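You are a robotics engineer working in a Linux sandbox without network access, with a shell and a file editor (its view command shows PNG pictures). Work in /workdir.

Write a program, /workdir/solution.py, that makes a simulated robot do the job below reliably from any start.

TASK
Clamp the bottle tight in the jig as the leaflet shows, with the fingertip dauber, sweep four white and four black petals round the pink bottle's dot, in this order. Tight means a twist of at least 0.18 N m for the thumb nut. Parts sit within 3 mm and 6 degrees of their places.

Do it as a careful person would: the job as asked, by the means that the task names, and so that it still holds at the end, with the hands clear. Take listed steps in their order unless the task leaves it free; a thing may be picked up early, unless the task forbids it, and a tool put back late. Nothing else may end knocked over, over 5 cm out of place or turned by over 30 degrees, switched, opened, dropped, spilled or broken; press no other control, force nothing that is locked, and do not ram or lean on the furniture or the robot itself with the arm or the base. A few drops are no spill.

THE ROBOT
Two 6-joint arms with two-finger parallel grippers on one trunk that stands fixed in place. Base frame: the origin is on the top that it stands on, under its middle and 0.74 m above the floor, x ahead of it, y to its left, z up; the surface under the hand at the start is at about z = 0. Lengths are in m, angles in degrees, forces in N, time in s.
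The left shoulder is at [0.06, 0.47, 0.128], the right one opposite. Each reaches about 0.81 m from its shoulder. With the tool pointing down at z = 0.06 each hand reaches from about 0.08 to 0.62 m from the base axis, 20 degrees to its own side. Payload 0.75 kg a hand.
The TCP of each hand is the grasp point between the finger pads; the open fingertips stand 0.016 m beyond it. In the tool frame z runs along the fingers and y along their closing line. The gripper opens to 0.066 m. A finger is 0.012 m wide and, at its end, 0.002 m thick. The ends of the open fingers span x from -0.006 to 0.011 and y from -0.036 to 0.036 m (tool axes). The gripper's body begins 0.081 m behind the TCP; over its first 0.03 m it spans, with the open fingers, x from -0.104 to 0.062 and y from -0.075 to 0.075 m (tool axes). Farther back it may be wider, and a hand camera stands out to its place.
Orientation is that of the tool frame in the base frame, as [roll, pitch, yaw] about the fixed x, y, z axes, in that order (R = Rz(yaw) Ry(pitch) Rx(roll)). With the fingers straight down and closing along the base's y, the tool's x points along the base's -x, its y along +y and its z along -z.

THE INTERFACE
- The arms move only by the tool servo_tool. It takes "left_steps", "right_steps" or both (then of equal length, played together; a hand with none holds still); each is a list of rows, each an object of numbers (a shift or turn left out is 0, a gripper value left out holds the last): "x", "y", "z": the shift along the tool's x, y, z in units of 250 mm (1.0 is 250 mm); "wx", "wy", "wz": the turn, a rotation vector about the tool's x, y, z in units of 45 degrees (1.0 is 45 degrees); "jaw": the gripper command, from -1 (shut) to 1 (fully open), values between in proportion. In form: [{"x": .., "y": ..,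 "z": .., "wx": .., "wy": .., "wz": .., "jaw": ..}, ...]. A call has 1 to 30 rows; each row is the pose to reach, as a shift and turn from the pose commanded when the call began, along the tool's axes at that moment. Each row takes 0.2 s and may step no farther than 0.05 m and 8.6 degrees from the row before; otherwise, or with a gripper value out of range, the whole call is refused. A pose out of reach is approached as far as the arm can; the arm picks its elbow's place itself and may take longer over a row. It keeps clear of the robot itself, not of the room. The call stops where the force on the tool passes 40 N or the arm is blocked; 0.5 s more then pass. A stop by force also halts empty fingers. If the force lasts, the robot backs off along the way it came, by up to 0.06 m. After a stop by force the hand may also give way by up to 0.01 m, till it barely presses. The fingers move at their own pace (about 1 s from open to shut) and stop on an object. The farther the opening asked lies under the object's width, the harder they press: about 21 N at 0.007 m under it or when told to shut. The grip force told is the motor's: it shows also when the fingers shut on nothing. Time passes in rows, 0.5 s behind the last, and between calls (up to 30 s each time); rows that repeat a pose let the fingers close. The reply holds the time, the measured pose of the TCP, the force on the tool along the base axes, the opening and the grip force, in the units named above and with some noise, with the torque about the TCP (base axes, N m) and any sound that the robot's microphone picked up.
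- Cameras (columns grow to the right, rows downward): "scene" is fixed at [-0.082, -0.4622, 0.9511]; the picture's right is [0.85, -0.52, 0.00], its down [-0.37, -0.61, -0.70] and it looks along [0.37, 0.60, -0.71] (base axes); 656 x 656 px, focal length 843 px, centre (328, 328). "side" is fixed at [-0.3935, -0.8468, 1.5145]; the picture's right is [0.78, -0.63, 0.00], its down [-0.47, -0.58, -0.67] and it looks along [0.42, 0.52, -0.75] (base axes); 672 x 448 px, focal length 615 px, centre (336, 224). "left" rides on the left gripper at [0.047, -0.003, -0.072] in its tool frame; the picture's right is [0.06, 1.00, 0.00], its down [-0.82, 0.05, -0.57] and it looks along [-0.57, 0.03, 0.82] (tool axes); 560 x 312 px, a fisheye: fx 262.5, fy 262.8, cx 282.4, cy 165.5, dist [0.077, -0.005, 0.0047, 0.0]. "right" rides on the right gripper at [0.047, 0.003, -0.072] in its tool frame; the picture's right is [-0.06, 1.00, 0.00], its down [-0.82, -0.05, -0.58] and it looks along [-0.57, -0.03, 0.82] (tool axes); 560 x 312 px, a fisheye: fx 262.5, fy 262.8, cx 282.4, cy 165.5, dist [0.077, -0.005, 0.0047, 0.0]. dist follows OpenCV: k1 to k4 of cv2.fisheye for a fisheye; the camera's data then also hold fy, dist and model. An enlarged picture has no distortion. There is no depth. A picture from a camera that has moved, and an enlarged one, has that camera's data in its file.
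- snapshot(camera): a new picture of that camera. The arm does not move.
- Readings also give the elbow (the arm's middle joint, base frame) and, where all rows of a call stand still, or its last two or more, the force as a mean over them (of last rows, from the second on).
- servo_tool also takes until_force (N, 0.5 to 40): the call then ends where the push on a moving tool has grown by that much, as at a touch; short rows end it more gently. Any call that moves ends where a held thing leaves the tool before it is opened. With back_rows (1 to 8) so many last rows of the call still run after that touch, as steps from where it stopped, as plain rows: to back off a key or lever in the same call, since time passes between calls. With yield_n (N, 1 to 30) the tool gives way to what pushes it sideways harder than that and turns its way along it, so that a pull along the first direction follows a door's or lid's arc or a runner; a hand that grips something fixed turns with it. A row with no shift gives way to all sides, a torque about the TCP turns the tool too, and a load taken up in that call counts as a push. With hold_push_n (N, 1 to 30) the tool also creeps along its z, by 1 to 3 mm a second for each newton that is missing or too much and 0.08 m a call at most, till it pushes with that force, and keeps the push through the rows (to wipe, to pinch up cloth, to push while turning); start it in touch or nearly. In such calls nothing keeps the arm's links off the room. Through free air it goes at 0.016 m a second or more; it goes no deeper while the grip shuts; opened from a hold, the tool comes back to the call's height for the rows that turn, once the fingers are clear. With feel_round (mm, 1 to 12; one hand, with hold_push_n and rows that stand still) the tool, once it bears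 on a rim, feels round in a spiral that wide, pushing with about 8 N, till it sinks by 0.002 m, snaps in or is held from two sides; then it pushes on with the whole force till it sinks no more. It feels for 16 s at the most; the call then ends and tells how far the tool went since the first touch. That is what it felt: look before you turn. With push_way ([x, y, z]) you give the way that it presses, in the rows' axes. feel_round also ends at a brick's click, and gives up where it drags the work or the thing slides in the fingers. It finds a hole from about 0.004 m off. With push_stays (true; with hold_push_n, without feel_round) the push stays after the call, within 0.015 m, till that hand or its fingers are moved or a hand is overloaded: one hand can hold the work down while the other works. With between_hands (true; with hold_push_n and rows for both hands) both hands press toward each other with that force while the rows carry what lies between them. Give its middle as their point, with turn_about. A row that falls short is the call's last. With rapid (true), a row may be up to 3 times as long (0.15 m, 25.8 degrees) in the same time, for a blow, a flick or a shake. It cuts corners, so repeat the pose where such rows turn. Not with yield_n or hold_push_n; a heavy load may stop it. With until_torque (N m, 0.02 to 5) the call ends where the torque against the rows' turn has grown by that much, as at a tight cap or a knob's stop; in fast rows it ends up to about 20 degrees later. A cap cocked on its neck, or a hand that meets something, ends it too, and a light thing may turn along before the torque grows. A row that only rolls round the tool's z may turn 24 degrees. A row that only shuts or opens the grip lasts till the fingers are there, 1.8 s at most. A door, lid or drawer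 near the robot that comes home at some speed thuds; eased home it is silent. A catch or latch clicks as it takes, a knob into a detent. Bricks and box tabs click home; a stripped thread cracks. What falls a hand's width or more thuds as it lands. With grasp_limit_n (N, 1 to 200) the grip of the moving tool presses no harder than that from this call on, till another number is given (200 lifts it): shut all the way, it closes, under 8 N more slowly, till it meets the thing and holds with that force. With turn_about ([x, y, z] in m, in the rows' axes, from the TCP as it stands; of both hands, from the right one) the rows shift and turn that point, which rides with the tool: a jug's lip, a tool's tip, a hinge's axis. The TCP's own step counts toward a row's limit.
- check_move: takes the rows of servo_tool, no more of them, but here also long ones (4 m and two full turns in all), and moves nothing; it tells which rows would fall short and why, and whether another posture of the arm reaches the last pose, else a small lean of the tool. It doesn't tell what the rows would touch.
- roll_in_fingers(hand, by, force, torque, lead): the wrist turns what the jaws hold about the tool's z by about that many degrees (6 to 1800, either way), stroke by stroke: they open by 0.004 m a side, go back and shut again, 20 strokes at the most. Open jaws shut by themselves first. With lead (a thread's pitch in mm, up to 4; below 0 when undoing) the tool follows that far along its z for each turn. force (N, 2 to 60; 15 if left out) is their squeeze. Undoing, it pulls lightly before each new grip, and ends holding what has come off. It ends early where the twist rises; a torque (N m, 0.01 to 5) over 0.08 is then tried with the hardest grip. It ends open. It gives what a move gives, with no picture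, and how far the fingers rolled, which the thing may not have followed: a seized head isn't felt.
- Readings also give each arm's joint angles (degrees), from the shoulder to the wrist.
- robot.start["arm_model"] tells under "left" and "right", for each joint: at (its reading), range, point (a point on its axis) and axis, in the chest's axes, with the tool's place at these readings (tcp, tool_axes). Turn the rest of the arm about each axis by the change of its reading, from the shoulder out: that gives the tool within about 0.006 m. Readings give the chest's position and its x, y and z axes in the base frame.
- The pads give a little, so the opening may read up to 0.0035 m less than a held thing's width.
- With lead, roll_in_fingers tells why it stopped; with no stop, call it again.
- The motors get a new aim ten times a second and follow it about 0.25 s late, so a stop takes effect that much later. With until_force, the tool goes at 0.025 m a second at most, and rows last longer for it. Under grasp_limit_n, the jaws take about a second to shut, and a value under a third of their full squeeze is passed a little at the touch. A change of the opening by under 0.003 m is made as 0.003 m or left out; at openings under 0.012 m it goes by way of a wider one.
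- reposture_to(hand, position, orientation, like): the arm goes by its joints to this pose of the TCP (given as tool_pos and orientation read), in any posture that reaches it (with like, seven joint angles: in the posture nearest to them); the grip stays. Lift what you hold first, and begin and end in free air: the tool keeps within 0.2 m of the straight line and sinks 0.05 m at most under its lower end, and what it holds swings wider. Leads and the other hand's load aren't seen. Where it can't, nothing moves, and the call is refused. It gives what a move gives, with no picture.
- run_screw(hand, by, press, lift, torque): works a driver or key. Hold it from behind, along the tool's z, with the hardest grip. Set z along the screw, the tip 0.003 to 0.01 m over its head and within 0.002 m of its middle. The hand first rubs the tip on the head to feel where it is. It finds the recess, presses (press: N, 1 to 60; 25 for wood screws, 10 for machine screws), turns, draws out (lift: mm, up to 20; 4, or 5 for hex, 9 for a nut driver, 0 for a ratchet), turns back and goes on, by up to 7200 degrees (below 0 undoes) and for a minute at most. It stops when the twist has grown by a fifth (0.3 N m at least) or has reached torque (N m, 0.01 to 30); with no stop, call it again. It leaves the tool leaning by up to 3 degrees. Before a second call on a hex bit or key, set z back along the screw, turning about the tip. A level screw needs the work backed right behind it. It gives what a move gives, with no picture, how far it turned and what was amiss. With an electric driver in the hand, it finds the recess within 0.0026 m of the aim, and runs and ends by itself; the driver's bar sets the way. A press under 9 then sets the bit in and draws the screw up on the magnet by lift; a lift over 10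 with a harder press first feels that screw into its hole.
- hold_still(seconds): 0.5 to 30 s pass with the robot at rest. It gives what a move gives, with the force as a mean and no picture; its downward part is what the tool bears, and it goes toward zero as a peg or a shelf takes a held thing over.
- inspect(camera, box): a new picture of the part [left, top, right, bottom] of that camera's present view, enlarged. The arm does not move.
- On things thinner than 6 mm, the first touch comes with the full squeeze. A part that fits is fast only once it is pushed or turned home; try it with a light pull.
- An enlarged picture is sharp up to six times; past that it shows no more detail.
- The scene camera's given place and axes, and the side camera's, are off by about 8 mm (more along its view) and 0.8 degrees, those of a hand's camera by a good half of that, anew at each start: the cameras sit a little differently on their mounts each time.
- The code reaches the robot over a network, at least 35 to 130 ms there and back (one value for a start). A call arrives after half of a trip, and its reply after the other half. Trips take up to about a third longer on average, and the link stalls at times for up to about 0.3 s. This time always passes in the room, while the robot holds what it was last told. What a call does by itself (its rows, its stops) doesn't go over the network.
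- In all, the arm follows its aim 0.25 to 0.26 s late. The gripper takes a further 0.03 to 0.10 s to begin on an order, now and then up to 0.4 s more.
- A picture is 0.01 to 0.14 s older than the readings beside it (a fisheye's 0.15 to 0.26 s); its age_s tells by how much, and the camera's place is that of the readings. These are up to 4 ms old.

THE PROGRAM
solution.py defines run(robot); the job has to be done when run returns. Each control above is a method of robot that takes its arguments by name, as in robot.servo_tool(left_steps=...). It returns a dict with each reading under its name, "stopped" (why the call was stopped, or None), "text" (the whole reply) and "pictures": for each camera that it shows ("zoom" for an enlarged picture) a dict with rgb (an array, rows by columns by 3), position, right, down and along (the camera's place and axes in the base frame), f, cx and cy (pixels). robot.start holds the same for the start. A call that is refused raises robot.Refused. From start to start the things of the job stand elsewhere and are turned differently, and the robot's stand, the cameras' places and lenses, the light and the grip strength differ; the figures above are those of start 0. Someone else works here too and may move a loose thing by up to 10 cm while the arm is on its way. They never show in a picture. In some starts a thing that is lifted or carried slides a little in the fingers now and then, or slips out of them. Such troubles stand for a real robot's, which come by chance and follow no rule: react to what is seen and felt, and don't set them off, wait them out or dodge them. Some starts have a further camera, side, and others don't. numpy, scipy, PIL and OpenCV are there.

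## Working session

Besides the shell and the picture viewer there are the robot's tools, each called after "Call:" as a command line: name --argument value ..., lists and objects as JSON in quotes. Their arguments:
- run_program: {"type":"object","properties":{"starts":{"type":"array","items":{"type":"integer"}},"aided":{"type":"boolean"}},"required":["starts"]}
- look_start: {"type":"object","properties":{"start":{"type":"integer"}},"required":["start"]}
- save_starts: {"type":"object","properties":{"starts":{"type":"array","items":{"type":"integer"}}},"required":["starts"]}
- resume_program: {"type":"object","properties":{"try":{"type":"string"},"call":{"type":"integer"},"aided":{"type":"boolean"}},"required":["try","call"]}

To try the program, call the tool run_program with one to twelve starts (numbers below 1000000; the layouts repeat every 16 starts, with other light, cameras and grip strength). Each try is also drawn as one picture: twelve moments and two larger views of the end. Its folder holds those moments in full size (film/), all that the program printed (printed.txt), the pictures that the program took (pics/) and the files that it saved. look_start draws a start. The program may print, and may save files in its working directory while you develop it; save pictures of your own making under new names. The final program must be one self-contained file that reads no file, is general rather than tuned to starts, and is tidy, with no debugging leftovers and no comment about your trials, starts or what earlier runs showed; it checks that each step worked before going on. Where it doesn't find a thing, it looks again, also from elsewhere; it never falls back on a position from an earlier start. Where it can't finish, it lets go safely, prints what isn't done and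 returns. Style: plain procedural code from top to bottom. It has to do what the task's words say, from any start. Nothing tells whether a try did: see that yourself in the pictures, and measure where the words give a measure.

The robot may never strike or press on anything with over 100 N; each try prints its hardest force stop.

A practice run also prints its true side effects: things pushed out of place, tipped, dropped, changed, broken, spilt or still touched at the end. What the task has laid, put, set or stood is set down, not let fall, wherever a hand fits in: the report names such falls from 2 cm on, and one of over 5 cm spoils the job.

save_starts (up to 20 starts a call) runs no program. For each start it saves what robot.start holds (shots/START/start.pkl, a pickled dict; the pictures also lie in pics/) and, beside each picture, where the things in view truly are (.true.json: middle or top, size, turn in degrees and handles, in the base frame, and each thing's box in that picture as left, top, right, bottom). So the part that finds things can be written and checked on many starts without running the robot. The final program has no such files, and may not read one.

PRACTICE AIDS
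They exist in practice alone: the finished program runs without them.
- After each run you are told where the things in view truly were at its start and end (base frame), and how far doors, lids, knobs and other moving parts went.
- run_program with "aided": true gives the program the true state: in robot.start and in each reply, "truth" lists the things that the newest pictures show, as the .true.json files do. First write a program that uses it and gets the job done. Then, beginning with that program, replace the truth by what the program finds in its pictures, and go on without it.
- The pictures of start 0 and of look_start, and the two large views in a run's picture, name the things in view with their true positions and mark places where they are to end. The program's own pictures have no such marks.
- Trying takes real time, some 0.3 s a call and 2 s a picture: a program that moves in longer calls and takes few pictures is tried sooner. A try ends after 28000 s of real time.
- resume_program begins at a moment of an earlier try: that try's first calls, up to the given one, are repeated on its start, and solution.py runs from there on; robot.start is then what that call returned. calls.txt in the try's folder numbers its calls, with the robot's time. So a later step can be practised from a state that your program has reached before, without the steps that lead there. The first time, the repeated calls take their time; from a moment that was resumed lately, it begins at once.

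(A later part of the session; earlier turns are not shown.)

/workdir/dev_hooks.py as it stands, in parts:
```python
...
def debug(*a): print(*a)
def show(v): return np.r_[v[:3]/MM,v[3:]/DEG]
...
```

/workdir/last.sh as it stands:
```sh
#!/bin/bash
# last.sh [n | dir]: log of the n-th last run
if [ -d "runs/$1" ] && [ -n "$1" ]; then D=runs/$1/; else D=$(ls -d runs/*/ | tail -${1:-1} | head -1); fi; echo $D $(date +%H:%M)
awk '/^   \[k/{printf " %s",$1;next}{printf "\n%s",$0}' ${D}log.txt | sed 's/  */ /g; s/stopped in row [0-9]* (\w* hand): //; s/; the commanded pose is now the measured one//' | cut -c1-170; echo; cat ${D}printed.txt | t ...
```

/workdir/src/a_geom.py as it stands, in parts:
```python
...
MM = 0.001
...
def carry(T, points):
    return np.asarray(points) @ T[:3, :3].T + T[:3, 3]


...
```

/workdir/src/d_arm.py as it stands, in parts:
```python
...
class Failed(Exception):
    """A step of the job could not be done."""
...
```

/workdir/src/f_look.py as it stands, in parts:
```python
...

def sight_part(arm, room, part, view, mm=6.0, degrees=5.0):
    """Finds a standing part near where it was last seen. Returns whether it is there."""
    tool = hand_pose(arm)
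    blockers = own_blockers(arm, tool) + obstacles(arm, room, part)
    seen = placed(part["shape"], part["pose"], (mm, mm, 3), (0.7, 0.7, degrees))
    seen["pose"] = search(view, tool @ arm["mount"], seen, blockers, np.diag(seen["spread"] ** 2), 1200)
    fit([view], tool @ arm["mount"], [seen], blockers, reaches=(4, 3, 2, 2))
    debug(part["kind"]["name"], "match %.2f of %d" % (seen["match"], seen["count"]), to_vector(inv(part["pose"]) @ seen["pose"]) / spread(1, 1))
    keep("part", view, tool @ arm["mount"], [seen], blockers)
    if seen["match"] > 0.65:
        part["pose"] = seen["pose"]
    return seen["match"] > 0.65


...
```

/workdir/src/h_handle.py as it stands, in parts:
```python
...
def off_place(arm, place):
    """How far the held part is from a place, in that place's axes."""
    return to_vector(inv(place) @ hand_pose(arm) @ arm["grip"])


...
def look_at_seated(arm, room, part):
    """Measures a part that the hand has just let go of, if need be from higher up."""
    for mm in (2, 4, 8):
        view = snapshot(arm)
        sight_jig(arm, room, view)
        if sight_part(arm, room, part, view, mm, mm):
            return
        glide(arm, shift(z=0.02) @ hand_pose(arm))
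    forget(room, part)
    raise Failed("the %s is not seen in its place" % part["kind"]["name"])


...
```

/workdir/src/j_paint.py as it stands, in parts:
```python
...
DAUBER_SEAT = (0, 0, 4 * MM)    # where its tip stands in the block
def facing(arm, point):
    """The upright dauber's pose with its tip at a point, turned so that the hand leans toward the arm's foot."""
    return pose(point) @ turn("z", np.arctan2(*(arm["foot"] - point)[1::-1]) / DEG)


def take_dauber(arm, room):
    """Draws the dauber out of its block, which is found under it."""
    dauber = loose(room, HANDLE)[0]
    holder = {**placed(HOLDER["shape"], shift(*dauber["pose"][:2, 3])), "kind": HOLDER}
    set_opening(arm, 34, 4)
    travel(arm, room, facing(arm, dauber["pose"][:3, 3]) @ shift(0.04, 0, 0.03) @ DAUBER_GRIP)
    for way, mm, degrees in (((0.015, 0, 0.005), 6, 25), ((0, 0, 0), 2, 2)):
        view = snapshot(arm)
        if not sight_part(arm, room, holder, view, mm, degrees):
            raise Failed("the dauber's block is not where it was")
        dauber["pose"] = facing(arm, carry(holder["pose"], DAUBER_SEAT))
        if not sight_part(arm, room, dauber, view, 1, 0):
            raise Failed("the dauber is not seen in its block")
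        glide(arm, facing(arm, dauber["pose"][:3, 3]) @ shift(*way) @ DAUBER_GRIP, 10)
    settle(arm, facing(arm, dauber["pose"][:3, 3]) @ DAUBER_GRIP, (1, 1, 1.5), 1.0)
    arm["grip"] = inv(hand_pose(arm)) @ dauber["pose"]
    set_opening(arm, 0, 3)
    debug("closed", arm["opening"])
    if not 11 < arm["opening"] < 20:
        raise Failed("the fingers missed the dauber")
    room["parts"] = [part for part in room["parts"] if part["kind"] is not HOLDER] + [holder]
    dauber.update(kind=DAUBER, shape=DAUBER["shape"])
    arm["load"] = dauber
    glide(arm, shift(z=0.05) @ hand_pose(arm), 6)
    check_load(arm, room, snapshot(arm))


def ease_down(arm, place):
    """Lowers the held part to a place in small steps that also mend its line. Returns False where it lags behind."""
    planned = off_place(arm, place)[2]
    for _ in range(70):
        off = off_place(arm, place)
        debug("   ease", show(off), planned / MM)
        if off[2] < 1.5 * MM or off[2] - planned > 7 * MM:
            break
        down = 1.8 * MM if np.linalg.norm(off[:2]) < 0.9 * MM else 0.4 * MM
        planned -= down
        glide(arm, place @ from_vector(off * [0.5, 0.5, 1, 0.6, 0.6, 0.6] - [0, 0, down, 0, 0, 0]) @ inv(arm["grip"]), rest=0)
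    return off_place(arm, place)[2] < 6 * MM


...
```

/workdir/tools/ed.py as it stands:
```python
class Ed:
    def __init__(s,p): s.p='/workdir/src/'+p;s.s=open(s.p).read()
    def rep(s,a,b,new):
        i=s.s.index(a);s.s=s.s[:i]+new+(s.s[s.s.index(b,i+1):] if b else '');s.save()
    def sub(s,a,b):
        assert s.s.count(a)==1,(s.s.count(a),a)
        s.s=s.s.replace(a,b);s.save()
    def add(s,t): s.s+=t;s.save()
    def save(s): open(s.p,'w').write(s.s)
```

```bash
cd /workdir; ./last.sh | grep -v "^ r \|^ down\|^leads\|^load match\|^jig match" | cut -c1-200 | head -150
```

```text
runs/035_start0/ 00:50

===== 1 find_tools attempt 0 call 614 t 990.8
 dauber [ 155.99 -235.26 4. 75.27] peak 0.54 colour 0.63 views 4
 paints [(0.13, array([ 443. , -303.1]), array([ 444. , -253.1]))]
===== 2 paint_petal white 16.3 -5 95 attempt 0 call 624 t 1002.2
dauber's block match 1.00 of 158 [-0.02 1.25 -1.31 -0.24 -0.06 0.01] [k001]
dauber match 0.85 of 84 [-0.54 0.69 1.28 -0.59 -0.3 0. ] [k002]
dauber's block match 0.98 of 170 [-0.07 -0.13 -0.03 -0.31 0.03 0.31] [k003]
dauber match 0.79 of 84 [-0.6 0.41 -0.01 -0.61 -0.26 0. ] [k004]
closed 14.8
way with 0 vias; gaps [ 7.21 20. ]
dot by [ 2.49 -0.48] darkness 0.36052448
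DOT [ 0.48 -52.51 108.3 0.61 0.61 90. ]
 paints [(0.099, array([ 443.5, -304.1]), array([ 443.5, -255.1]))]
dip [ 3.14 0.37 -0.94]
tip 0.09376413 -0.22218135
dot by [-0.19 -0.13] darkness 0.3565804
petal change 0.21683949 -0.16633151
===== 3 put_dauber_back attempt 0 call 690 t 1084.7
dauber's block match 0.98 of 126 [-0.42 -0.21 -0.01 0.26 0.08 0.33] [k015]
dauber's block match 0.97 of 138 [ 0.12 0.1 0.08 0.09 -0. -0.27] [k017]
 ease [ 0.38 0.49 34.65 -0. -0.28 -0.07] 34.64568068212124
 ease [-1.83 0.46 35.55 0.04 0.22 -0.03] 32.845680682121234
 ease [-3.04 0.39 35.46 -0.03 0.52 0.04] 32.445680682121235
 ease [-2.34 0.1 34.44 -0.13 0.43 -0.02] 32.045680682121244
 ease [-1.33 0.2 33.65 -0.16 0.23 -0.02] 31.64568068212124
 ease [-1.19 0.24 33.45 -0.16 0.23 -0.02] 31.245680682121243
 ease [ 0.27 0.07 32.02 -0.09 0.03 -0.06] 30.84568068212124
 ease [ 0.45 0.16 31.27 0.09 0.03 -0.23] 29.04568068212124
 ease [ 0.58 -0.54 31.27 0.18 0.02 -0.08] 27.245680682121243
 ease [ 0.14 -0.5 30.47 0.19 0.12 -0.06] 25.445680682121242
 ease [-0.04 -0.87 28.33 0.17 0.01 0.05] 23.64568068212124
 ease [-0.18 -1.72 26.97 -0.04 -0.12 0.55] 21.845680682121245
 ease [ 0.12 -2.03 25.77 -0.14 -0.01 0.42] 21.445680682121242
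 ease [ 0.84 -0.11 24.61 -0.24 0.01 0.18] 21.04568068212124
 ease [ 1. 1.41 22.87 0.03 -0.19 -0.25] 19.245680682121243
 ease [ 1.09 1.35 22.54 0.03 -0.18 -0.35] 18.84568068212124
 ease [ 1.37 -0.45 21.52 -0.18 -0.28 0.04] 18.44568068212124
 ease [ 0.74 0.09 21.04 -0.09 -0.2 0.12] 18.04568068212124
 ease [-0.2 -0.42 19.88 -0.09 -0.11 0.14] 16.24568068212124
 ease [-0.51 -0.35 17.27 -0.11 -0.21 0.15] 14.44568068212124
 ease [-2.48 -0.33 17.85 0.03 0.29 0.16] 12.64568068212124
 ease [-1.74 -0.42 16.54 0.02 0.29 0.17] 12.245680682121241
 ease [-0.42 -0.28 14.53 0.09 0.18 0.15] 11.845680682121243
 ease [-0.47 -0.24 14.35 -0.08 0.24 -0.37] 10.045680682121242
 ease [-0.54 -0.22 14.04 -0.08 0.23 -0.36] 8.245680682121243
 ease [-0.35 -0.6 11.85 -0.21 0.2 0.12] 6.4456806821212425
 ease [-0.39 -0.75 9.93 -0.22 0.19 0.14] 4.645680682121243
 ease [-0.48 -0.38 8.53 0.23 0.07 0.12] 2.845680682121242
 ease [-0.29 -0.33 6.92 0.22 -0.04 0.13] 1.0456806821212419
 ease [-0.44 -0.36 4.92 0.11 -0.02 0.09] -0.7543193178787583
 ease [-0.28 -0.68 3.69 0.11 0.08 0.02] -2.554319317878758
 ease [-0.09 -0.72 1.7 -0.01 -0.02 -0.02] -4.354319317878758
 ease [-0.63 -0.6 0.21 -0.01 0.08 0.01] -6.154319317878759
dauber match 0.92 of 84 [-2.74 0.78 2.23 -0.09 -0.39 -0. ] [k018]
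 TRUTH [([0.432, -0.123, 0.05], -90.0, 5)]
===== 4 paint_petal black 12.5 -50 50 attempt 0 call 739 t 1129.2
dauber's block match 0.96 of 139 [-2.71 -1.55 -1.63 -0.22 -0.07 -0.01] [k019]
dauber match 0.73 of 84 [-0.27 -0.1 1.69 -0.01 -0.09 -0. ] [k020]
dauber's block match 0.91 of 114 [-0.36 0.35 -0.09 -0.18 0.01 0.01] [k021]
dauber match 0.61 of 83 [-0.22 -0. 0.79 -0.52 -0.19 -0. ] [k022]
Trouble: the dauber is not seen in its block
 dauber [ 158.46 -231.95 4. 44.44] peak 0.54 colour 0.63 views 2
===== 5 paint_petal black 12.5 -50 50 attempt 1 call 760 t 1161.2
dauber's block match 0.97 of 134 [-2.85 -2.54 -1.63 -0.24 -0.02 -0.15] [k023]
dauber match 0.67 of 84 [-0.2 -0.08 1.61 0.16 -0.11 0. ] [k024]
dauber's block match 0.97 of 138 [-0.28 -0.03 -0.09 -0.06 0.02 0.4 ] [k025]
dauber match 0.63 of 84 [-0.05 0.09 0.45 -0.52 -0.1 -0. ] [k026]
Trouble: the dauber is not seen in its block
 dauber [ 158.37 -233.42 4. 44.56] peak 0.55 colour 0.64 views 2
===== 6 paint_petal black 12.5 -50 50 attempt 2 call 781 t 1195.1
dauber's block match 0.95 of 166 [-2.75 -0.8 -1.34 -0.23 -0.04 0.06] [k027]
dauber match 0.65 of 84 [-0.28 -0.15 1.86 -0.05 -0.18 -0. ] [k028]
dauber's block match 0.95 of 171 [-0.32 0.05 0.04 -0.26 0.04 0.31] [k029]
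dauber match 0.63 of 84 [-0.14 -0.22 0.47 0.06 -0.04 0. ] [k030]
Trouble: the dauber is not seen in its block
 dauber [ 158.17 -233.41 4. 43.32] peak 0.56 colour 0.65 views 2
===== 7 paint_petal black 12.5 -50 50 attempt 3 call 802 t 1227.4
dauber's block match 0.99 of 148 [-2.39 -0.59 -1.19 -0.14 0.01 -0.33] [k031]
dauber match 0.69 of 84 [-0.32 -0.04 1.65 -0.02 -0.19 -0. ] [k032]
dauber's block match 0.94 of 156 [-0.06 -0.35 -0.42 -0.16 0.06 0.42] [k033]
dauber match 0.61 of 84 [-0.28 -0.08 0.6 -0.03 -0.15 -0. ] [k034]
Trouble: the dauber is not seen in its block
 dauber [ 159.87 -231.22 4. 39.54] peak 0.55 colour 0.65 views 1
===== 8 paint_petal black 12.5 -50 50 attempt 4 call 823 t 1261.5
dauber's block match 1.00 of 153 [-4.12 -3.15 -1.61 -0.28 -0.02 0.16] [k035]
dauber match 0.58 of 84 [-0.19 0.12 1.45 -0.44 -0.08 -0. ] [k036]
Trouble: the dauber is not seen in its block
FAILED the dauber is not seen in its block
```

```bash
cd /workdir; cat > /tmp/e.py <<'E'
exec(open('/workdir/tools/ed.py').read())
e=Ed('f_look.py')
e.sub('def sight_part(arm, room, part, view, mm=6.0, degrees=5.0):','def sight_part(arm, room, part, view, mm=6.0, degrees=5.0, tilt=0.7):')
e.sub('(mm, mm, 3), (0.7, 0.7, degrees))','(mm, mm, 3), (tilt, tilt, degrees))')
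e=Ed('j_paint.py')
e.sub('''        dauber["pose"] = facing(arm, carry(holder["pose"], DAUBER_SEAT))
        if not sight_part(arm, room, dauber, view, 1, 0):
            raise Failed("the dauber is not seen in its block")
''','''        dauber["pose"] = upright = facing(arm, carry(holder["pose"], DAUBER_SEAT))
        if not sight_part(arm, room, dauber, view, 1, 0, 3):
            raise Failed("the dauber is not seen in its block")
        dauber["pose"] = upright
''')
e.sub('off[2] - planned > 7 * MM','off[2] - planned > 9 * MM')
e.sub('''        debug("   ease", show(off), planned / MM)
''','')
e.sub('''    return off_place(arm, place)[2] < 6 * MM
''','''    debug("eased", show(off), planned / MM)
    return off_place(arm, place)[2] < 6 * MM
''')
e=Ed('h_handle.py')
e.sub('if sight_part(arm, room, part, view, mm, mm):','if sight_part(arm, room, part, view, mm, mm, mm / 2):')
E
python3 /tmp/e.py; ./build.sh tools/common.py
```

```text
(no output)
```

Call:
run_program --starts '[1,2,3,4,5,6,7,8,9,10,11,12]' --aided true

```text
start 1: the program ran to its end; ended at 1187 s after 776 calls; force stops 0; side effects: none; picture: runs/036_start1/film.png
truly, at the start (base frame, m): bottle saddle middle [0.369, 0.304, 0.023], turned 68.0 degrees; end stop middle [0.43, 0.485, 0.043], turned -90.0 degrees; bottle saddle middle [0.31, 0.461, 0.023], turned -38.0 degrees; end stop middle [0.43, 0.385, 0.043], turned -90.0 degrees; neck rest middle [0.462, 0.56, 0.037], turned -70.0 degrees; clamp bar middle [0.126, 0.354, 0.007], turned 116.0 degrees; pink bottle middle [0.43, 0.1, 0.04], turned 0.0 degrees; thumb nut middle [0.347, 0.161, 0.009], turned 160.0 degrees; thumb nut middle [0.326, 0.555, 0.009], turned -57.0 degrees; fingertip dauber middle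 [0.432, -0.125, 0.05], turned -90.0 degrees; drying rack middle [0.28, -0.285, 0.014], turned -90.0 degrees; resin palette middle [0.461, -0.279, 0.008], turned 85.0 degrees; drying rack leaflet middle [0.624, -0.335, 0.133], turned -90.0 degrees
truly, at the end (base frame, m): bottle saddle middle [0.275, 0.005, 0.029], turned 90.0 degrees; end stop middle [0.275, -0.045, 0.045], turned -90.0 degrees; bottle saddle middle [0.275, 0.095, 0.029], turned -90.0 degrees; end stop middle [0.275, 0.264, 0.045], turned -90.0 degrees; neck rest middle [0.274, 0.201, 0.055], turned 90.0 degrees; clamp bar middle [0.126, 0.354, 0.007], turned 116.0 degrees; pink bottle middle [0.275, 0.107, 0.073], turned 0.0 degrees; thumb nut middle [0.347, 0.161, 0.009], turned 160.0 degrees; thumb nut middle [0.326, 0.555, 0.009], turned -57.0 degrees; fingertip dauber middle [0.432, -0.125, 0.05], turned -90.0 degrees; drying rack middle [0.28, -0.285, 0.014], turned -90.0 degrees; resin palette middle [0.461, -0.279, 0.008], turned 85.0 degrees; drying rack leaflet middle [0.624, -0.335, 0.133], turned -90.0 degrees

start 2: the program ran to its end; ended at 1140 s after 831 calls; force stops 0; side effects: none; picture: runs/036_start2/film.png
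truly, at the start (base frame, m): bottle saddle middle [0.284, 0.468, 0.023], turned 129.0 degrees; end stop middle [0.43, 0.485, 0.043], turned -90.0 degrees; bottle saddle middle [0.357, 0.154, 0.023], turned 157.0 degrees; end stop middle [0.43, 0.385, 0.043], turned -90.0 degrees; neck rest middle [0.202, 0.376, 0.037], turned 78.0 degrees; clamp bar middle [0.388, 0.556, 0.007], turned -24.0 degrees; pink bottle middle [0.43, 0.1, 0.04], turned 0.0 degrees; thumb nut middle [0.339, 0.364, 0.009], turned 77.0 degrees; thumb nut middle [0.318, 0.53, 0.009], turned -18.0 degrees; fingertip dauber middle [0.432, -0.125, 0.05], turned -90.0 degrees; drying rack middle [0.28, -0.285, 0.014], turned -90.0 degrees; resin palette middle [0.442, -0.254, 0.008], turned 99.0 degrees; drying rack leaflet middle [0.624, -0.335, 0.133], turned -90.0 degrees
truly, at the end (base frame, m): bottle saddle middle [0.275, 0.005, 0.029], turned 90.0 degrees; end stop middle [0.275, -0.045, 0.045], turned -90.0 degrees; bottle saddle middle [0.275, 0.094, 0.029], turned 90.0 degrees; end stop middle [0.275, 0.264, 0.045], turned -90.0 degrees; neck rest middle [0.275, 0.201, 0.055], turned 90.0 degrees; clamp bar middle [0.388, 0.556, 0.007], turned -24.0 degrees; pink bottle middle [0.275, 0.107, 0.073], turned 0.0 degrees; thumb nut middle [0.339, 0.364, 0.009], turned 77.0 degrees; thumb nut middle [0.318, 0.53, 0.009], turned -18.0 degrees; fingertip dauber middle [0.432, -0.125, 0.05], turned -90.0 degrees; drying rack middle [0.28, -0.285, 0.014], turned -90.0 degrees; resin palette middle [0.442, -0.254, 0.008], turned 99.0 degrees; drying rack leaflet middle [0.624, -0.335, 0.133], turned -90.0 degrees

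start 3: the program ran to its end; ended at 496 s after 271 calls; force stops 0; side effects: jig stop0 is still touched; picture: runs/036_start3/film.png
truly, at the start (base frame, m): bottle saddle middle [0.354, 0.31, 0.023], turned -164.0 degrees; end stop middle [0.43, 0.485, 0.043], turned -90.0 degrees; bottle saddle middle [0.395, 0.562, 0.023], turned 116.0 degrees; end stop middle [0.43, 0.385, 0.043], turned -90.0 degrees; neck rest middle [0.314, 0.436, 0.037], turned -29.0 degrees; clamp bar middle [0.291, 0.521, 0.007], turned 86.0 degrees; pink bottle middle [0.43, 0.1, 0.04], turned 0.0 degrees; thumb nut middle [0.157, 0.269, 0.009], turned -81.0 degrees; thumb nut middle [0.168, 0.352, 0.009], turned 146.0 degrees; fingertip dauber middle [0.432, -0.125, 0.05], turned -90.0 degrees; drying rack middle [0.28, -0.285, 0.014], turned -90.0 degrees; resin palette middle [0.42, -0.23, 0.008], turned 93.0 degrees; drying rack leaflet middle [0.624, -0.335, 0.133], turned -90.0 degrees
truly, at the end (base frame, m): bottle saddle middle [0.275, 0.005, 0.029], turned -90.0 degrees; end stop middle [0.292, -0.024, 0.09], turned -90.0 degrees; bottle saddle middle [0.275, 0.095, 0.029], turned 91.0 degrees; end stop middle [0.43, 0.385, 0.043], turned -90.0 degrees; neck rest middle [0.314, 0.436, 0.037], turned -29.0 degrees; clamp bar middle [0.291, 0.521, 0.007], turned 86.0 degrees; pink bottle middle [0.43, 0.1, 0.04], turned 0.0 degrees; thumb nut middle [0.157, 0.269, 0.009], turned -81.0 degrees; thumb nut middle [0.168, 0.352, 0.009], turned 146.0 degrees; fingertip dauber middle [0.432, -0.125, 0.05], turned -90.0 degrees; resin palette middle [0.42, -0.23, 0.008], turned 93.0 degrees; drying rack middle [0.28, -0.285, 0.014], turned -90.0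 degrees; jig leaflet middle [0.612, 0.115, 0.133], turned -90.0 degrees; drying rack leaflet middle [0.624, -0.335, 0.133], turned -90.0 degrees

start 4: the program ran to its end; ended at 1713 s after 1230 calls; force stops 0; side effects: none; picture: runs/036_start4/film.png
truly, at the start (base frame, m): bottle saddle middle [0.3, 0.547, 0.023], turned 85.0 degrees; end stop middle [0.43, 0.485, 0.043], turned -90.0 degrees; bottle saddle middle [0.339, 0.398, 0.023], turned -89.0 degrees; end stop middle [0.43, 0.385, 0.043], turned -90.0 degrees; neck rest middle [0.199, 0.275, 0.037], turned -33.0 degrees; clamp bar middle [0.213, 0.516, 0.007], turned 153.0 degrees; pink bottle middle [0.43, 0.1, 0.04], turned 0.0 degrees; thumb nut middle [0.337, 0.442, 0.009], turned -75.0 degrees; thumb nut middle [0.153, 0.356, 0.009], turned -85.0 degrees; fingertip dauber middle [0.432, -0.125, 0.05], turned -90.0 degrees; drying rack middle [0.28, -0.285, 0.014], turned -90.0 degrees; resin palette middle [0.426, -0.295, 0.008], turned 81.0 degrees; drying rack leaflet middle [0.624, -0.335, 0.133], turned -90.0 degrees
truly, at the end (base frame, m): bottle saddle middle [0.275, 0.095, 0.029], turned -90.0 degrees; end stop middle [0.275, -0.046, 0.045], turned -90.0 degrees; bottle saddle middle [0.275, 0.005, 0.029], turned -90.0 degrees; end stop middle [0.275, 0.264, 0.045], turned -90.0 degrees; neck rest middle [0.276, 0.2, 0.055], turned 90.0 degrees; clamp bar middle [0.276, 0.199, 0.099], turned -90.0 degrees; pink bottle middle [0.275, 0.11, 0.073], turned 0.0 degrees; thumb nut middle [0.239, 0.2, 0.115], turned 166.0 degrees; thumb nut middle [0.311, 0.2, 0.115], turned -108.0 degrees; fingertip dauber middle [0.429, -0.126, 0.05], turned -92.0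 degrees; drying rack middle [0.28, -0.285, 0.014], turned -90.0 degrees; resin palette middle [0.426, -0.294, 0.008], turned 82.0 degrees; drying rack leaflet middle [0.624, -0.335, 0.133], turned -90.0 degrees

start 5: the program ran to its end; ended at 914 s after 495 calls; force stops 1, the hardest at 45 N; side effects: none; picture: runs/036_start5/film.png
truly, at the start (base frame, m): bottle saddle middle [0.105, 0.258, 0.023], turned 15.0 degrees; end stop middle [0.43, 0.485, 0.043], turned -90.0 degrees; bottle saddle middle [0.44, 0.57, 0.023], turned -126.0 degrees; end stop middle [0.43, 0.385, 0.043], turned -90.0 degrees; neck rest middle [0.283, 0.346, 0.037], turned 71.0 degrees; clamp bar middle [0.232, 0.46, 0.007], turned -83.0 degrees; pink bottle middle [0.43, 0.1, 0.04], turned 0.0 degrees; thumb nut middle [0.358, 0.274, 0.009], turned -19.0 degrees; thumb nut middle [0.234, 0.58, 0.009], turned -96.0 degrees; fingertip dauber middle [0.432, -0.125, 0.05], turned -90.0 degrees; drying rack middle [0.28, -0.285, 0.014], turned -90.0 degrees; drying rack leaflet middle [0.624, -0.335, 0.133], turned -90.0 degrees; resin palette middle [0.442, -0.235, 0.008], turned 77.0 degrees
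truly, at the end (base frame, m): bottle saddle middle [0.275, 0.004, 0.029], turned 90.0 degrees; end stop middle [0.275, -0.045, 0.045], turned -90.0 degrees; bottle saddle middle [0.275, 0.095, 0.029], turned -90.0 degrees; end stop middle [0.275, 0.263, 0.045], turned -90.0 degrees; neck rest middle [0.276, 0.2, 0.055], turned 90.0 degrees; clamp bar middle [0.232, 0.46, 0.007], turned -83.0 degrees; pink bottle middle [0.276, 0.111, 0.083], turned -1.0 degrees; thumb nut middle [0.358, 0.274, 0.009], turned -19.0 degrees; thumb nut middle [0.234, 0.58, 0.009], turned -96.0 degrees; fingertip dauber middle [0.432, -0.125, 0.05], turned -90.0 degrees; drying rack middle [0.28, -0.285, 0.014], turned -90.0 degrees; drying rack leaflet middle [0.624, -0.335, 0.133], turned -90.0 degrees; resin palette middle [0.442, -0.235, 0.008], turned 77.0 degrees

start 6: the program ran to its end; ended at 1509 s after 1010 calls; force stops 0; side effects: none; picture: runs/036_start6/film.png
truly, at the start (base frame, m): bottle saddle middle [0.435, 0.574, 0.023], turned -80.0 degrees; end stop middle [0.43, 0.485, 0.043], turned -90.0 degrees; bottle saddle middle [0.305, 0.396, 0.023], turned 165.0 degrees; end stop middle [0.43, 0.385, 0.043], turned -90.0 degrees; neck rest middle [0.223, 0.45, 0.037], turned -35.0 degrees; clamp bar middle [0.325, 0.564, 0.007], turned -82.0 degrees; pink bottle middle [0.43, 0.1, 0.04], turned 0.0 degrees; thumb nut middle [0.295, 0.502, 0.009], turned 156.0 degrees; thumb nut middle [0.109, 0.269, 0.009], turned 45.0 degrees; fingertip dauber middle [0.432, -0.125, 0.05], turned -90.0 degrees; drying rack middle [0.28, -0.285, 0.014], turned -90.0 degrees; jig leaflet middle [0.626, 0.13, 0.133], turned -88.0 degrees; drying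 rack leaflet middle [0.624, -0.335, 0.133], turned -90.0 degrees; resin palette middle [0.456, -0.229, 0.008], turned 98.0 degrees
truly, at the end (base frame, m): bottle saddle middle [0.275, 0.095, 0.029], turned -90.0 degrees; end stop middle [0.275, -0.046, 0.045], turned -90.0 degrees; bottle saddle middle [0.275, 0.005, 0.029], turned 90.0 degrees; end stop middle [0.275, 0.264, 0.045], turned -90.0 degrees; neck rest middle [0.276, 0.201, 0.055], turned 90.0 degrees; clamp bar middle [0.276, 0.201, 0.099], turned -90.0 degrees; pink bottle middle [0.275, 0.11, 0.073], turned 0.0 degrees; thumb nut middle [0.311, 0.2, 0.115], turned -179.0 degrees; thumb nut middle [0.239, 0.2, 0.115], turned 9.0 degrees; fingertip dauber middle [0.432, -0.125, 0.05], turned -90.0 degrees; drying rack middle [0.28, -0.285, 0.014], turned -90.0 degrees; jig leaflet middle [0.626, 0.13, 0.133], turned -88.0 degrees; drying rack leaflet middle [0.624, -0.335, 0.133], turned -90.0 degrees; resin palette middle [0.456, -0.229, 0.008], turned 98.0 degrees

start 7: the program ran to its end; ended at 953 s after 457 calls; force stops 0; side effects: none; picture: runs/036_start7/film.png
truly, at the start (base frame, m): bottle saddle middle [0.32, 0.441, 0.023], turned 58.0 degrees; end stop middle [0.43, 0.485, 0.043], turned -90.0 degrees; bottle saddle middle [0.219, 0.518, 0.023], turned 6.0 degrees; end stop middle [0.43, 0.385, 0.043], turned -90.0 degrees; neck rest middle [0.122, 0.347, 0.037], turned 133.0 degrees; clamp bar middle [0.502, 0.534, 0.007], turned -178.0 degrees; pink bottle middle [0.43, 0.1, 0.04], turned 0.0 degrees; thumb nut middle [0.22, 0.357, 0.009], turned -105.0 degrees; thumb nut middle [0.167, 0.181, 0.009], turned 65.0 degrees; fingertip dauber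 middle [0.432, -0.125, 0.05], turned -90.0 degrees; drying rack middle [0.28, -0.285, 0.014], turned -90.0 degrees; drying rack leaflet middle [0.624, -0.335, 0.133], turned -90.0 degrees; resin palette middle [0.462, -0.232, 0.008], turned 90.0 degrees
truly, at the end (base frame, m): bottle saddle middle [0.275, 0.005, 0.029], turned 90.0 degrees; end stop middle [0.275, -0.044, 0.045], turned -90.0 degrees; bottle saddle middle [0.275, 0.095, 0.029], turned -90.0 degrees; end stop middle [0.275, 0.264, 0.045], turned -90.0 degrees; neck rest middle [0.285, 0.413, 0.01], turned -146.0 degrees; clamp bar middle [0.502, 0.534, 0.007], turned -178.0 degrees; pink bottle middle [0.43, 0.1, 0.04], turned 0.0 degrees; thumb nut middle [0.22, 0.357, 0.009], turned -105.0 degrees; thumb nut middle [0.167, 0.181, 0.009], turned 65.0 degrees; fingertip dauber middle [0.432, -0.125, 0.05], turned -90.0 degrees; drying rack middle [0.28, -0.285, 0.014], turned -90.0 degrees; drying rack leaflet middle [0.624, -0.335, 0.133], turned -90.0 degrees; resin palette middle [0.462, -0.232, 0.008], turned 90.0 degrees

start 8: the program ran to its end; ended at 1043 s after 517 calls; force stops 0; side effects: none; picture: runs/036_start8/film.png
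truly, at the start (base frame, m): bottle saddle middle [0.156, 0.187, 0.023], turned -94.0 degrees; end stop middle [0.43, 0.485, 0.043], turned -90.0 degrees; bottle saddle middle [0.477, 0.555, 0.023], turned -106.0 degrees; end stop middle [0.43, 0.385, 0.043], turned -90.0 degrees; neck rest middle [0.292, 0.385, 0.037], turned -86.0 degrees; clamp bar middle [0.29, 0.554, 0.007], turned -53.0 degrees; pink bottle middle [0.43, 0.1, 0.04], turned 0.0 degrees; thumb nut middle [0.078, 0.33, 0.009], turned -169.0 degrees; thumb nut middle [0.351, 0.058, 0.009], turned -117.0 degrees; fingertip dauber middle [0.432, -0.125, 0.05], turned -90.0 degrees; drying rack middle [0.28, -0.285, 0.014], turned -90.0 degrees; resin palette middle [0.429, -0.293, 0.008], turned 75.0 degrees; drying rack leaflet middle [0.624, -0.335, 0.133], turned -90.0 degrees; jig leaflet middle [0.609, 0.132, 0.133], turned -89.0 degrees
truly, at the end (base frame, m): bottle saddle middle [0.275, 0.005, 0.029], turned -90.0 degrees; end stop middle [0.275, -0.044, 0.045], turned -90.0 degrees; bottle saddle middle [0.275, 0.095, 0.029], turned 90.0 degrees; end stop middle [0.275, 0.264, 0.045], turned -90.0 degrees; neck rest middle [0.275, 0.2, 0.055], turned -90.0 degrees; clamp bar middle [0.29, 0.554, 0.007], turned -53.0 degrees; pink bottle middle [0.43, 0.1, 0.04], turned 0.0 degrees; thumb nut middle [0.078, 0.33, 0.009], turned -169.0 degrees; thumb nut middle [0.351, 0.058, 0.009], turned -117.0 degrees; fingertip dauber middle [0.432, -0.125, 0.05], turned -90.0 degrees; drying rack middle [0.28, -0.285, 0.014], turned -90.0 degrees; resin palette middle [0.429, -0.293, 0.008], turned 75.0 degrees; drying rack leaflet middle [0.624, -0.335, 0.133], turned -90.0 degrees; jig leaflet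 middle [0.609, 0.132, 0.133], turned -89.0 degrees

start 9: the program ran to its end; ended at 1630 s after 1050 calls; force stops 0; side effects: none; picture: runs/036_start9/film.png
truly, at the start (base frame, m): bottle saddle middle [0.424, 0.276, 0.023], turned 97.0 degrees; end stop middle [0.43, 0.485, 0.043], turned -90.0 degrees; bottle saddle middle [0.43, 0.335, 0.027], turned -90.0 degrees; end stop middle [0.43, 0.385, 0.043], turned -90.0 degrees; neck rest middle [0.331, 0.392, 0.037], turned 45.0 degrees; clamp bar middle [0.242, 0.548, 0.007], turned 87.0 degrees; pink bottle middle [0.43, 0.1, 0.04], turned 0.0 degrees; thumb nut middle [0.142, 0.25, 0.009], turned 7.0 degrees; thumb nut middle [0.314, 0.491, 0.009], turned 43.0 degrees; fingertip dauber middle [0.432, -0.125, 0.05], turned -90.0 degrees; drying rack middle [0.28, -0.285, 0.014], turned -90.0 degrees; resin palette middle [0.437, -0.267, 0.008], turned 56.0 degrees; drying rack leaflet middle [0.624, -0.335, 0.133], turned -90.0 degrees; jig leaflet middle [0.607, 0.113, 0.133], turned -90.0 degrees
truly, at the end (base frame, m): bottle saddle middle [0.275, 0.005, 0.029], turned 90.0 degrees; end stop middle [0.275, -0.046, 0.045], turned -90.0 degrees; bottle saddle middle [0.275, 0.095, 0.029], turned -90.0 degrees; end stop middle [0.275, 0.264, 0.045], turned -90.0 degrees; neck rest middle [0.276, 0.2, 0.055], turned 90.0 degrees; clamp bar middle [0.275, 0.201, 0.099], turned -90.0 degrees; pink bottle middle [0.275, 0.109, 0.073], turned 0.0 degrees; thumb nut middle [0.239, 0.2, 0.115], turned 20.0 degrees; thumb nut middle [0.311, 0.2, 0.115], turned -66.0 degrees; fingertip dauber middle [0.432, -0.125, 0.05], turned -90.0 degrees; drying rack middle [0.28,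 -0.285, 0.014], turned -90.0 degrees; resin palette middle [0.437, -0.267, 0.008], turned 56.0 degrees; drying rack leaflet middle [0.624, -0.335, 0.133], turned -90.0 degrees; jig leaflet middle [0.607, 0.113, 0.133], turned -90.0 degrees

start 10: the program ran to its end; ended at 1239 s after 756 calls; force stops 0; side effects: none; picture: runs/036_start10/film.png
truly, at the start (base frame, m): bottle saddle middle [0.312, 0.414, 0.023], turned 21.0 degrees; end stop middle [0.43, 0.485, 0.043], turned -90.0 degrees; bottle saddle middle [0.146, 0.332, 0.023], turned -2.0 degrees; end stop middle [0.43, 0.385, 0.043], turned -90.0 degrees; neck rest middle [0.37, 0.556, 0.037], turned -18.0 degrees; clamp bar middle [0.455, 0.57, 0.007], turned -131.0 degrees; pink bottle middle [0.43, 0.1, 0.04], turned 0.0 degrees; thumb nut middle [0.243, 0.563, 0.009], turned 66.0 degrees; thumb nut middle [0.3, 0.337, 0.009], turned 48.0 degrees; fingertip dauber middle [0.432, -0.125, 0.05], turned -90.0 degrees; drying rack middle [0.28, -0.285, 0.014], turned -90.0 degrees; resin palette middle [0.433, -0.262, 0.008], turned 104.0 degrees; drying rack leaflet middle [0.624, -0.335, 0.133], turned -90.0 degrees; jig leaflet middle [0.61, 0.108, 0.133], turned -93.0 degrees
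truly, at the end (base frame, m): bottle saddle middle [0.275, 0.005, 0.029], turned 90.0 degrees; end stop middle [0.275, -0.044, 0.045], turned -91.0 degrees; bottle saddle middle [0.275, 0.095, 0.029], turned 90.0 degrees; end stop middle [0.275, 0.264, 0.045], turned -90.0 degrees; neck rest middle [0.276, 0.2, 0.055], turned 91.0 degrees; clamp bar middle [0.274, 0.201, 0.099], turned -90.0 degrees; pink bottle middle [0.275, 0.109, 0.073], turned 0.0 degrees; thumb nut middle [0.311, 0.2, 0.115], turned 115.0 degrees; thumb nut middle [0.239, 0.2, 0.115], turned -23.0 degrees; fingertip dauber middle [0.432, -0.125, 0.05], turned -90.0 degrees; drying rack middle [0.28, -0.285, 0.014], turned -90.0 degrees; resin palette middle [0.433, -0.262, 0.008], turned 104.0 degrees; drying rack leaflet middle [0.624, -0.335, 0.133], turned -90.0 degrees; jig leaflet middle [0.61, 0.108, 0.133], turned -93.0 degrees

start 11: the program ran to its end; ended at 1728 s after 1229 calls; force stops 0; side effects: none; picture: runs/036_start11/film.png
truly, at the start (base frame, m): bottle saddle middle [0.509, 0.554, 0.023], turned -126.0 degrees; end stop middle [0.43, 0.485, 0.043], turned -90.0 degrees; bottle saddle middle [0.276, 0.453, 0.023], turned 148.0 degrees; end stop middle [0.43, 0.385, 0.043], turned -90.0 degrees; neck rest middle [0.33, 0.314, 0.037], turned 25.0 degrees; clamp bar middle [0.08, 0.225, 0.007], turned -15.0 degrees; pink bottle middle [0.43, 0.1, 0.04], turned 0.0 degrees; thumb nut middle [0.418, 0.275, 0.009], turned 76.0 degrees; thumb nut middle [0.212, 0.525, 0.009], turned 169.0 degrees; fingertip dauber middle [0.432, -0.125, 0.05], turned -90.0 degrees; drying rack middle [0.28, -0.285, 0.014], turned -90.0 degrees; resin palette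 middle [0.447, -0.266, 0.008], turned 112.0 degrees; drying rack leaflet middle [0.624, -0.335, 0.133], turned -90.0 degrees
truly, at the end (base frame, m): bottle saddle middle [0.275, 0.095, 0.029], turned 90.0 degrees; end stop middle [0.275, -0.046, 0.045], turned -90.0 degrees; bottle saddle middle [0.275, 0.005, 0.029], turned 90.0 degrees; end stop middle [0.275, 0.264, 0.045], turned -90.0 degrees; neck rest middle [0.274, 0.2, 0.055], turned 90.0 degrees; clamp bar middle [0.274, 0.199, 0.099], turned 90.0 degrees; pink bottle middle [0.275, 0.11, 0.073], turned 0.0 degrees; thumb nut middle [0.239, 0.2, 0.115], turned 84.0 degrees; thumb nut middle [0.311, 0.2, 0.115], turned 106.0 degrees; fingertip dauber middle [0.43, -0.123, 0.05], turned -90.0 degrees; drying rack middle [0.28, -0.285, 0.014], turned -90.0 degrees; resin palette middle [0.447, -0.266, 0.008], turned 112.0 degrees; drying rack leaflet middle [0.624, -0.335, 0.133], turned -90.0 degrees

start 12: the program ran to its end; ended at 1318 s after 801 calls; force stops 0; side effects: none; picture: runs/036_start12/film.png
truly, at the start (base frame, m): bottle saddle middle [0.423, 0.564, 0.023], turned -116.0 degrees; end stop middle [0.43, 0.485, 0.043], turned -90.0 degrees; bottle saddle middle [0.259, 0.381, 0.023], turned -17.0 degrees; end stop middle [0.43, 0.385, 0.043], turned -90.0 degrees; neck rest middle [0.351, 0.299, 0.037], turned -112.0 degrees; clamp bar middle [0.316, 0.535, 0.007], turned -94.0 degrees; pink bottle middle [0.43, 0.1, 0.04], turned 0.0 degrees; thumb nut middle [0.258, 0.476, 0.009], turned 143.0 degrees; thumb nut middle [0.354, 0.102, 0.009], turned -43.0 degrees; fingertip dauber middle [0.432, -0.125, 0.05], turned -90.0 degrees; drying rack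 middle [0.28, -0.285, 0.014], turned -90.0 degrees; resin palette middle [0.424, -0.28, 0.008], turned 89.0 degrees; drying rack leaflet middle [0.624, -0.335, 0.133], turned -90.0 degrees
truly, at the end (base frame, m): bottle saddle middle [0.275, 0.095, 0.029], turned -90.0 degrees; end stop middle [0.275, -0.045, 0.045], turned -90.0 degrees; bottle saddle middle [0.275, 0.005, 0.029], turned 90.0 degrees; end stop middle [0.275, 0.264, 0.045], turned -90.0 degrees; neck rest middle [0.275, 0.2, 0.055], turned -90.0 degrees; clamp bar middle [0.274, 0.201, 0.099], turned -90.0 degrees; pink bottle middle [0.275, 0.11, 0.073], turned 0.0 degrees; thumb nut middle [0.239, 0.2, 0.115], turned 52.0 degrees; thumb nut middle [0.311, 0.2, 0.115], turned 82.0 degrees; fingertip dauber middle [0.432, -0.125, 0.05], turned -90.0 degrees; drying rack middle [0.28, -0.285, 0.014], turned -90.0 degrees; resin palette middle [0.424, -0.28, 0.008], turned 89.0 degrees; drying rack leaflet middle [0.624, -0.335, 0.133], turned -90.0 degrees
```

```bash
cd /workdir; cat > sum.sh <<'E'
#!/bin/bash
# sum.sh run : steps and troubles of each start
for d in $(ls -d runs/$1_start* | sort -t t -k3 -n); do echo "## $d"; awk '/^=====/{s=$2" "$3" "$4" "$5" "$6" "$7" "$8" "$9" "$10" "$11; sub(/attempt/,"a",s); last=$0} /^Trouble|^Stopped|^The bottle|^FAILED/{print "  ["s"] "$0} END{print "  "last}' $d/log.txt | cut -c1-200; tail -3 $d/printed.txt; done
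E
chmod +x sum.sh; ./sum.sh 036
```

```text
## runs/036_start1
  [12 fit_bottle a 0 call 256 t 495.6  ] Trouble: the bottle does not lie midway between the end stops
  [13 fit_bottle a 1 call 394 t 680.8  ] Trouble: the bottle does not lie midway between the end stops
  [14 fit_bottle a 2 call 491 t 811.9  ] Trouble: the bottle does not lie midway between the end stops
  [15 fit_bottle a 3 call 589 t 941.9  ] Trouble: the bottle does not lie midway between the end stops
  [16 fit_bottle a 4 call 694 t 1079.4  ] Trouble: the bottle does not lie midway between the end stops
  [16 fit_bottle a 4 call 694 t 1079.4  ] Stopped: the bottle does not lie midway between the end stops. Not done: bottle, clamp bar, thumb nuts, white petals, black petals, dauber back in its block.
  ===== END call 776 t 1186.9
## runs/036_start2
  [12 fit_bottle a 0 call 284 t 483.3  ] Trouble: the bottle does not lie midway between the end stops
  [13 fit_bottle a 1 call 435 t 664.0  ] Trouble: the bottle does not lie midway between the end stops
  [14 fit_bottle a 2 call 536 t 788.5  ] Trouble: the bottle does not lie midway between the end stops
  [15 fit_bottle a 3 call 637 t 911.8  ] Trouble: the bottle does not lie midway between the end stops
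  [16 fit_bottle a 4 call 752 t 1045.1  ] Trouble: the bottle does not lie midway between the end stops
  [16 fit_bottle a 4 call 752 t 1045.1  ] Stopped: the bottle does not lie midway between the end stops. Not done: bottle, clamp bar, thumb nuts, white petals, black petals, dauber back in its block.
  ===== END call 831 t 1140.4
## runs/036_start3
  [9 fit_part end stop (0, -154, 6.0) 12 a 0] Trouble: the end stop does not go into its place
  [10 fit_part end stop (0, -154, 6.0) 12 a 1] Trouble: the left arm finds no clear way
  [11 fit_part end stop (0, -154, 6.0) 12 a 2] Trouble: the left arm finds no clear way
  [12 fit_part end stop (0, -154, 6.0) 12 a 3] Trouble: the left arm finds no clear way
  [13 fit_part end stop (0, -154, 6.0) 12 a 4] Trouble: the left arm finds no clear way
  [13 fit_part end stop (0, -154, 6.0) 12 a 4] Stopped: the left arm finds no clear way. Not done: end stops, neck rest, bottle, clamp bar, thumb nuts, white petals, black petals, dauber back in its b
  [13 fit_part end stop (0, -154, 6.0) 12 a 4] Trouble: the left arm finds no clear way
  [13 fit_part end stop (0, -154, 6.0) 12 a 4] Trouble: the left arm finds no clear way
  [13 fit_part end stop (0, -154, 6.0) 12 a 4] Trouble: the left arm finds no clear way
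  ===== END call 271 t 496.1
## runs/036_start4
  [18 fasten a 0 call 642 t 1060.4  ] Trouble: a move of the left arm was refused: the rows must be a list of 1 to 30 entries
  [30 put_dauber_back a 0 call 1097 t 1591.1  ] Trouble: the dauber does not go into its block
  [31 put_dauber_back a 1 call 1137 t 1627.9  ] Trouble: the dauber does not go into its block
  [33 go_home a 0 call 1229 t 1707.0  ] The bottle is clamped and the petals are painted.
  ===== END call 1230 t 1712.9
## runs/036_start5
  [7 fit_part saddle (0, -105, 6.0) 12 a 0 call] Trouble: the saddle does not sit right
  [13 fit_bottle a 0 call 338 t 633.0  ] Trouble: the left arm stopped in row 4 (left hand): the force on the tool passed its limit at 45 N (the readings are from after the stop)
  [14 fit_bottle a 1 call 384 t 696.0  ] Trouble: the left arm stopped in row 1 (left hand): the held thing left the tool
  [15 fit_bottle a 2 call 433 t 777.3  ] Trouble: the bottle is not where it was
  [16 fit_bottle a 3 call 460 t 837.5  ] Trouble: the bottle is not where it was
  [17 fit_bottle a 4 call 487 t 886.7  ] Trouble: the bottle is not where it was
  [17 fit_bottle a 4 call 487 t 886.7  ] Stopped: the bottle is not where it was. Not done: bottle, clamp bar, thumb nuts, white petals, black petals, dauber back in its block.
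  ===== END call 495 t 914.4
## runs/036_start6
  [12 fit_bottle a 0 call 271 t 507.7  ] Trouble: the bottle does not lie midway between the end stops
  [13 fit_bottle a 1 call 417 t 689.3  ] Trouble: the bottle does not lie midway between the end stops
  [16 fit_part thumb nut (-36, 90, 113) 10 a 0] Trouble: the thumb nut is not where it was
  [21 fasten a 0 call 873 t 1323.3  ] Trouble: a move of the left arm was refused: the rows must be a list of 1 to 30 entries
  [22 fasten a 1 call 904 t 1365.0  ] Trouble: a move of the left arm was refused: the rows must be a list of 1 to 30 entries
  [23 fasten a 2 call 935 t 1406.7  ] Trouble: a move of the left arm was refused: the rows must be a list of 1 to 30 entries
  [24 fasten a 3 call 966 t 1448.9  ] Trouble: a move of the left arm was refused: the rows must be a list of 1 to 30 entries
  [25 fasten a 4 call 997 t 1489.6  ] Trouble: a move of the left arm was refused: the rows must be a list of 1 to 30 entries
  [25 fasten a 4 call 997 t 1489.6  ] Stopped: a move of the left arm was refused: the rows must be a list of 1 to 30 entries. Not done: thumb nuts, white petals, black petals, dauber back in its bloc
  ===== END call 1010 t 1509.4
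## runs/036_start7
  [11 fit_part neck rest (0, 90, 18.0) 105 a 0] Trouble: the left arm stopped in row 6 (left hand): the held thing left the tool
  [12 fit_part neck rest (0, 90, 18.0) 105 a 1] Trouble: the neck rest is not found
  [13 fit_part neck rest (0, 90, 18.0) 105 a 2] Trouble: the neck rest is not where it was
  [14 fit_part neck rest (0, 90, 18.0) 105 a 3] Trouble: the neck rest is not found
  [15 fit_part neck rest (0, 90, 18.0) 105 a 4] Trouble: the neck rest is not found
  [15 fit_part neck rest (0, 90, 18.0) 105 a 4] Stopped: the neck rest is not found. Not done: neck rest, bottle, clamp bar, thumb nuts, white petals, black petals, dauber back in its block.
  ===== END call 457 t 953.3
## runs/036_start8
  [10 fit_part end stop (0, 154, 6.0) 12 a 0] Trouble: the end stop does not go into its place
  [12 fit_part neck rest (0, 90, 18.0) 105 a 0] Trouble: the left arm stopped in row 10 (left hand): the held thing left the tool
  [13 fit_part neck rest (0, 90, 18.0) 105 a 1] Trouble: the neck rest is not found
  [14 fit_part neck rest (0, 90, 18.0) 105 a 2] Trouble: the neck rest is not found
  [15 fit_part neck rest (0, 90, 18.0) 105 a 3] Trouble: the neck rest is not found
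  [16 fit_part neck rest (0, 90, 18.0) 105 a 4] Trouble: the neck rest is not found
  [16 fit_part neck rest (0, 90, 18.0) 105 a 4] Stopped: the neck rest is not found. Not done: neck rest, bottle, clamp bar, thumb nuts, white petals, black petals, dauber back in its block.
  ===== END call 517 t 1042.6
## runs/036_start9
  [8 fit_part saddle (0, -15, 6.0) 12 a 0 call] Trouble: the saddle does not go into its place
  [12 fit_part neck rest (0, 90, 18.0) 105 a 0] Trouble: the neck rest is not found
  [14 fit_bottle a 0 call 388 t 697.2  ] Trouble: the bottle does not lie midway between the end stops
  [15 fit_bottle a 1 call 529 t 875.2  ] Trouble: the bottle does not lie midway between the end stops
  [22 fasten a 0 call 911 t 1439.8  ] Trouble: a move of the left arm was refused: the rows must be a list of 1 to 30 entries
  [23 fasten a 1 call 943 t 1484.3  ] Trouble: a move of the left arm was refused: the rows must be a list of 1 to 30 entries
  [24 fasten a 2 call 975 t 1527.3  ] Trouble: a move of the left arm was refused: the rows must be a list of 1 to 30 entries
  [25 fasten a 3 call 1007 t 1570.5  ] Trouble: a move of the left arm was refused: the rows must be a list of 1 to 30 entries
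  [26 fasten a 4 call 1038 t 1610.7  ] Trouble: a move of the left arm was refused: the rows must be a list of 1 to 30 entries
  [26 fasten a 4 call 1038 t 1610.7  ] Stopped: a move of the left arm was refused: the rows must be a list of 1 to 30 entries. Not done: thumb nuts, white petals, black petals, dauber back in its blo
  ===== END call 1050 t 1629.8
## runs/036_start10
  [18 fasten a 0 call 617 t 1043.2  ] Trouble: a move of the left arm was refused: the rows must be a list of 1 to 30 entries
  [19 fasten a 1 call 649 t 1087.0  ] Trouble: a move of the left arm was refused: the rows must be a list of 1 to 30 entries
  [20 fasten a 2 call 680 t 1128.6  ] Trouble: a move of the left arm was refused: the rows must be a list of 1 to 30 entries
  [21 fasten a 3 call 711 t 1172.0  ] Trouble: a move of the left arm was refused: the rows must be a list of 1 to 30 entries
  [22 fasten a 4 call 743 t 1216.4  ] Trouble: a move of the left arm was refused: the rows must be a list of 1 to 30 entries
  [22 fasten a 4 call 743 t 1216.4  ] Stopped: a move of the left arm was refused: the rows must be a list of 1 to 30 entries. Not done: thumb nuts, white petals, black petals, dauber back in its bloc
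  ===== END call 756 t 1238.9
## runs/036_start11
  [21 paint_petal white 16.3 -5 95 a 0 call 723] Trouble: the dauber has not taken the white paint
  [26 paint_petal black 12.5 -50 50 a 0 call 944] Trouble: the dauber has not taken the black paint
  [27 paint_petal black 12.5 -50 50 a 1 call 961] Trouble: a black petal does not show on the bottle
  [33 go_home a 0 call 1228 t 1723.0  ] The bottle is clamped and the petals are painted.
  ===== END call 1229 t 1728.2
## runs/036_start12
  [18 fasten a 0 call 660 t 1127.5  ] Trouble: a move of the left arm was refused: the rows must be a list of 1 to 30 entries
  [19 fasten a 1 call 692 t 1169.6  ] Trouble: a move of the left arm was refused: the rows must be a list of 1 to 30 entries
  [20 fasten a 2 call 724 t 1212.2  ] Trouble: a move of the left arm was refused: the rows must be a list of 1 to 30 entries
  [21 fasten a 3 call 756 t 1253.5  ] Trouble: a move of the left arm was refused: the rows must be a list of 1 to 30 entries
  [22 fasten a 4 call 788 t 1296.0  ] Trouble: a move of the left arm was refused: the rows must be a list of 1 to 30 entries
  [22 fasten a 4 call 788 t 1296.0  ] Stopped: a move of the left arm was refused: the rows must be a list of 1 to 30 entries. Not done: thumb nuts, white petals, black petals, dauber back in its bloc
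  ===== END call 801 t 1318.4
```

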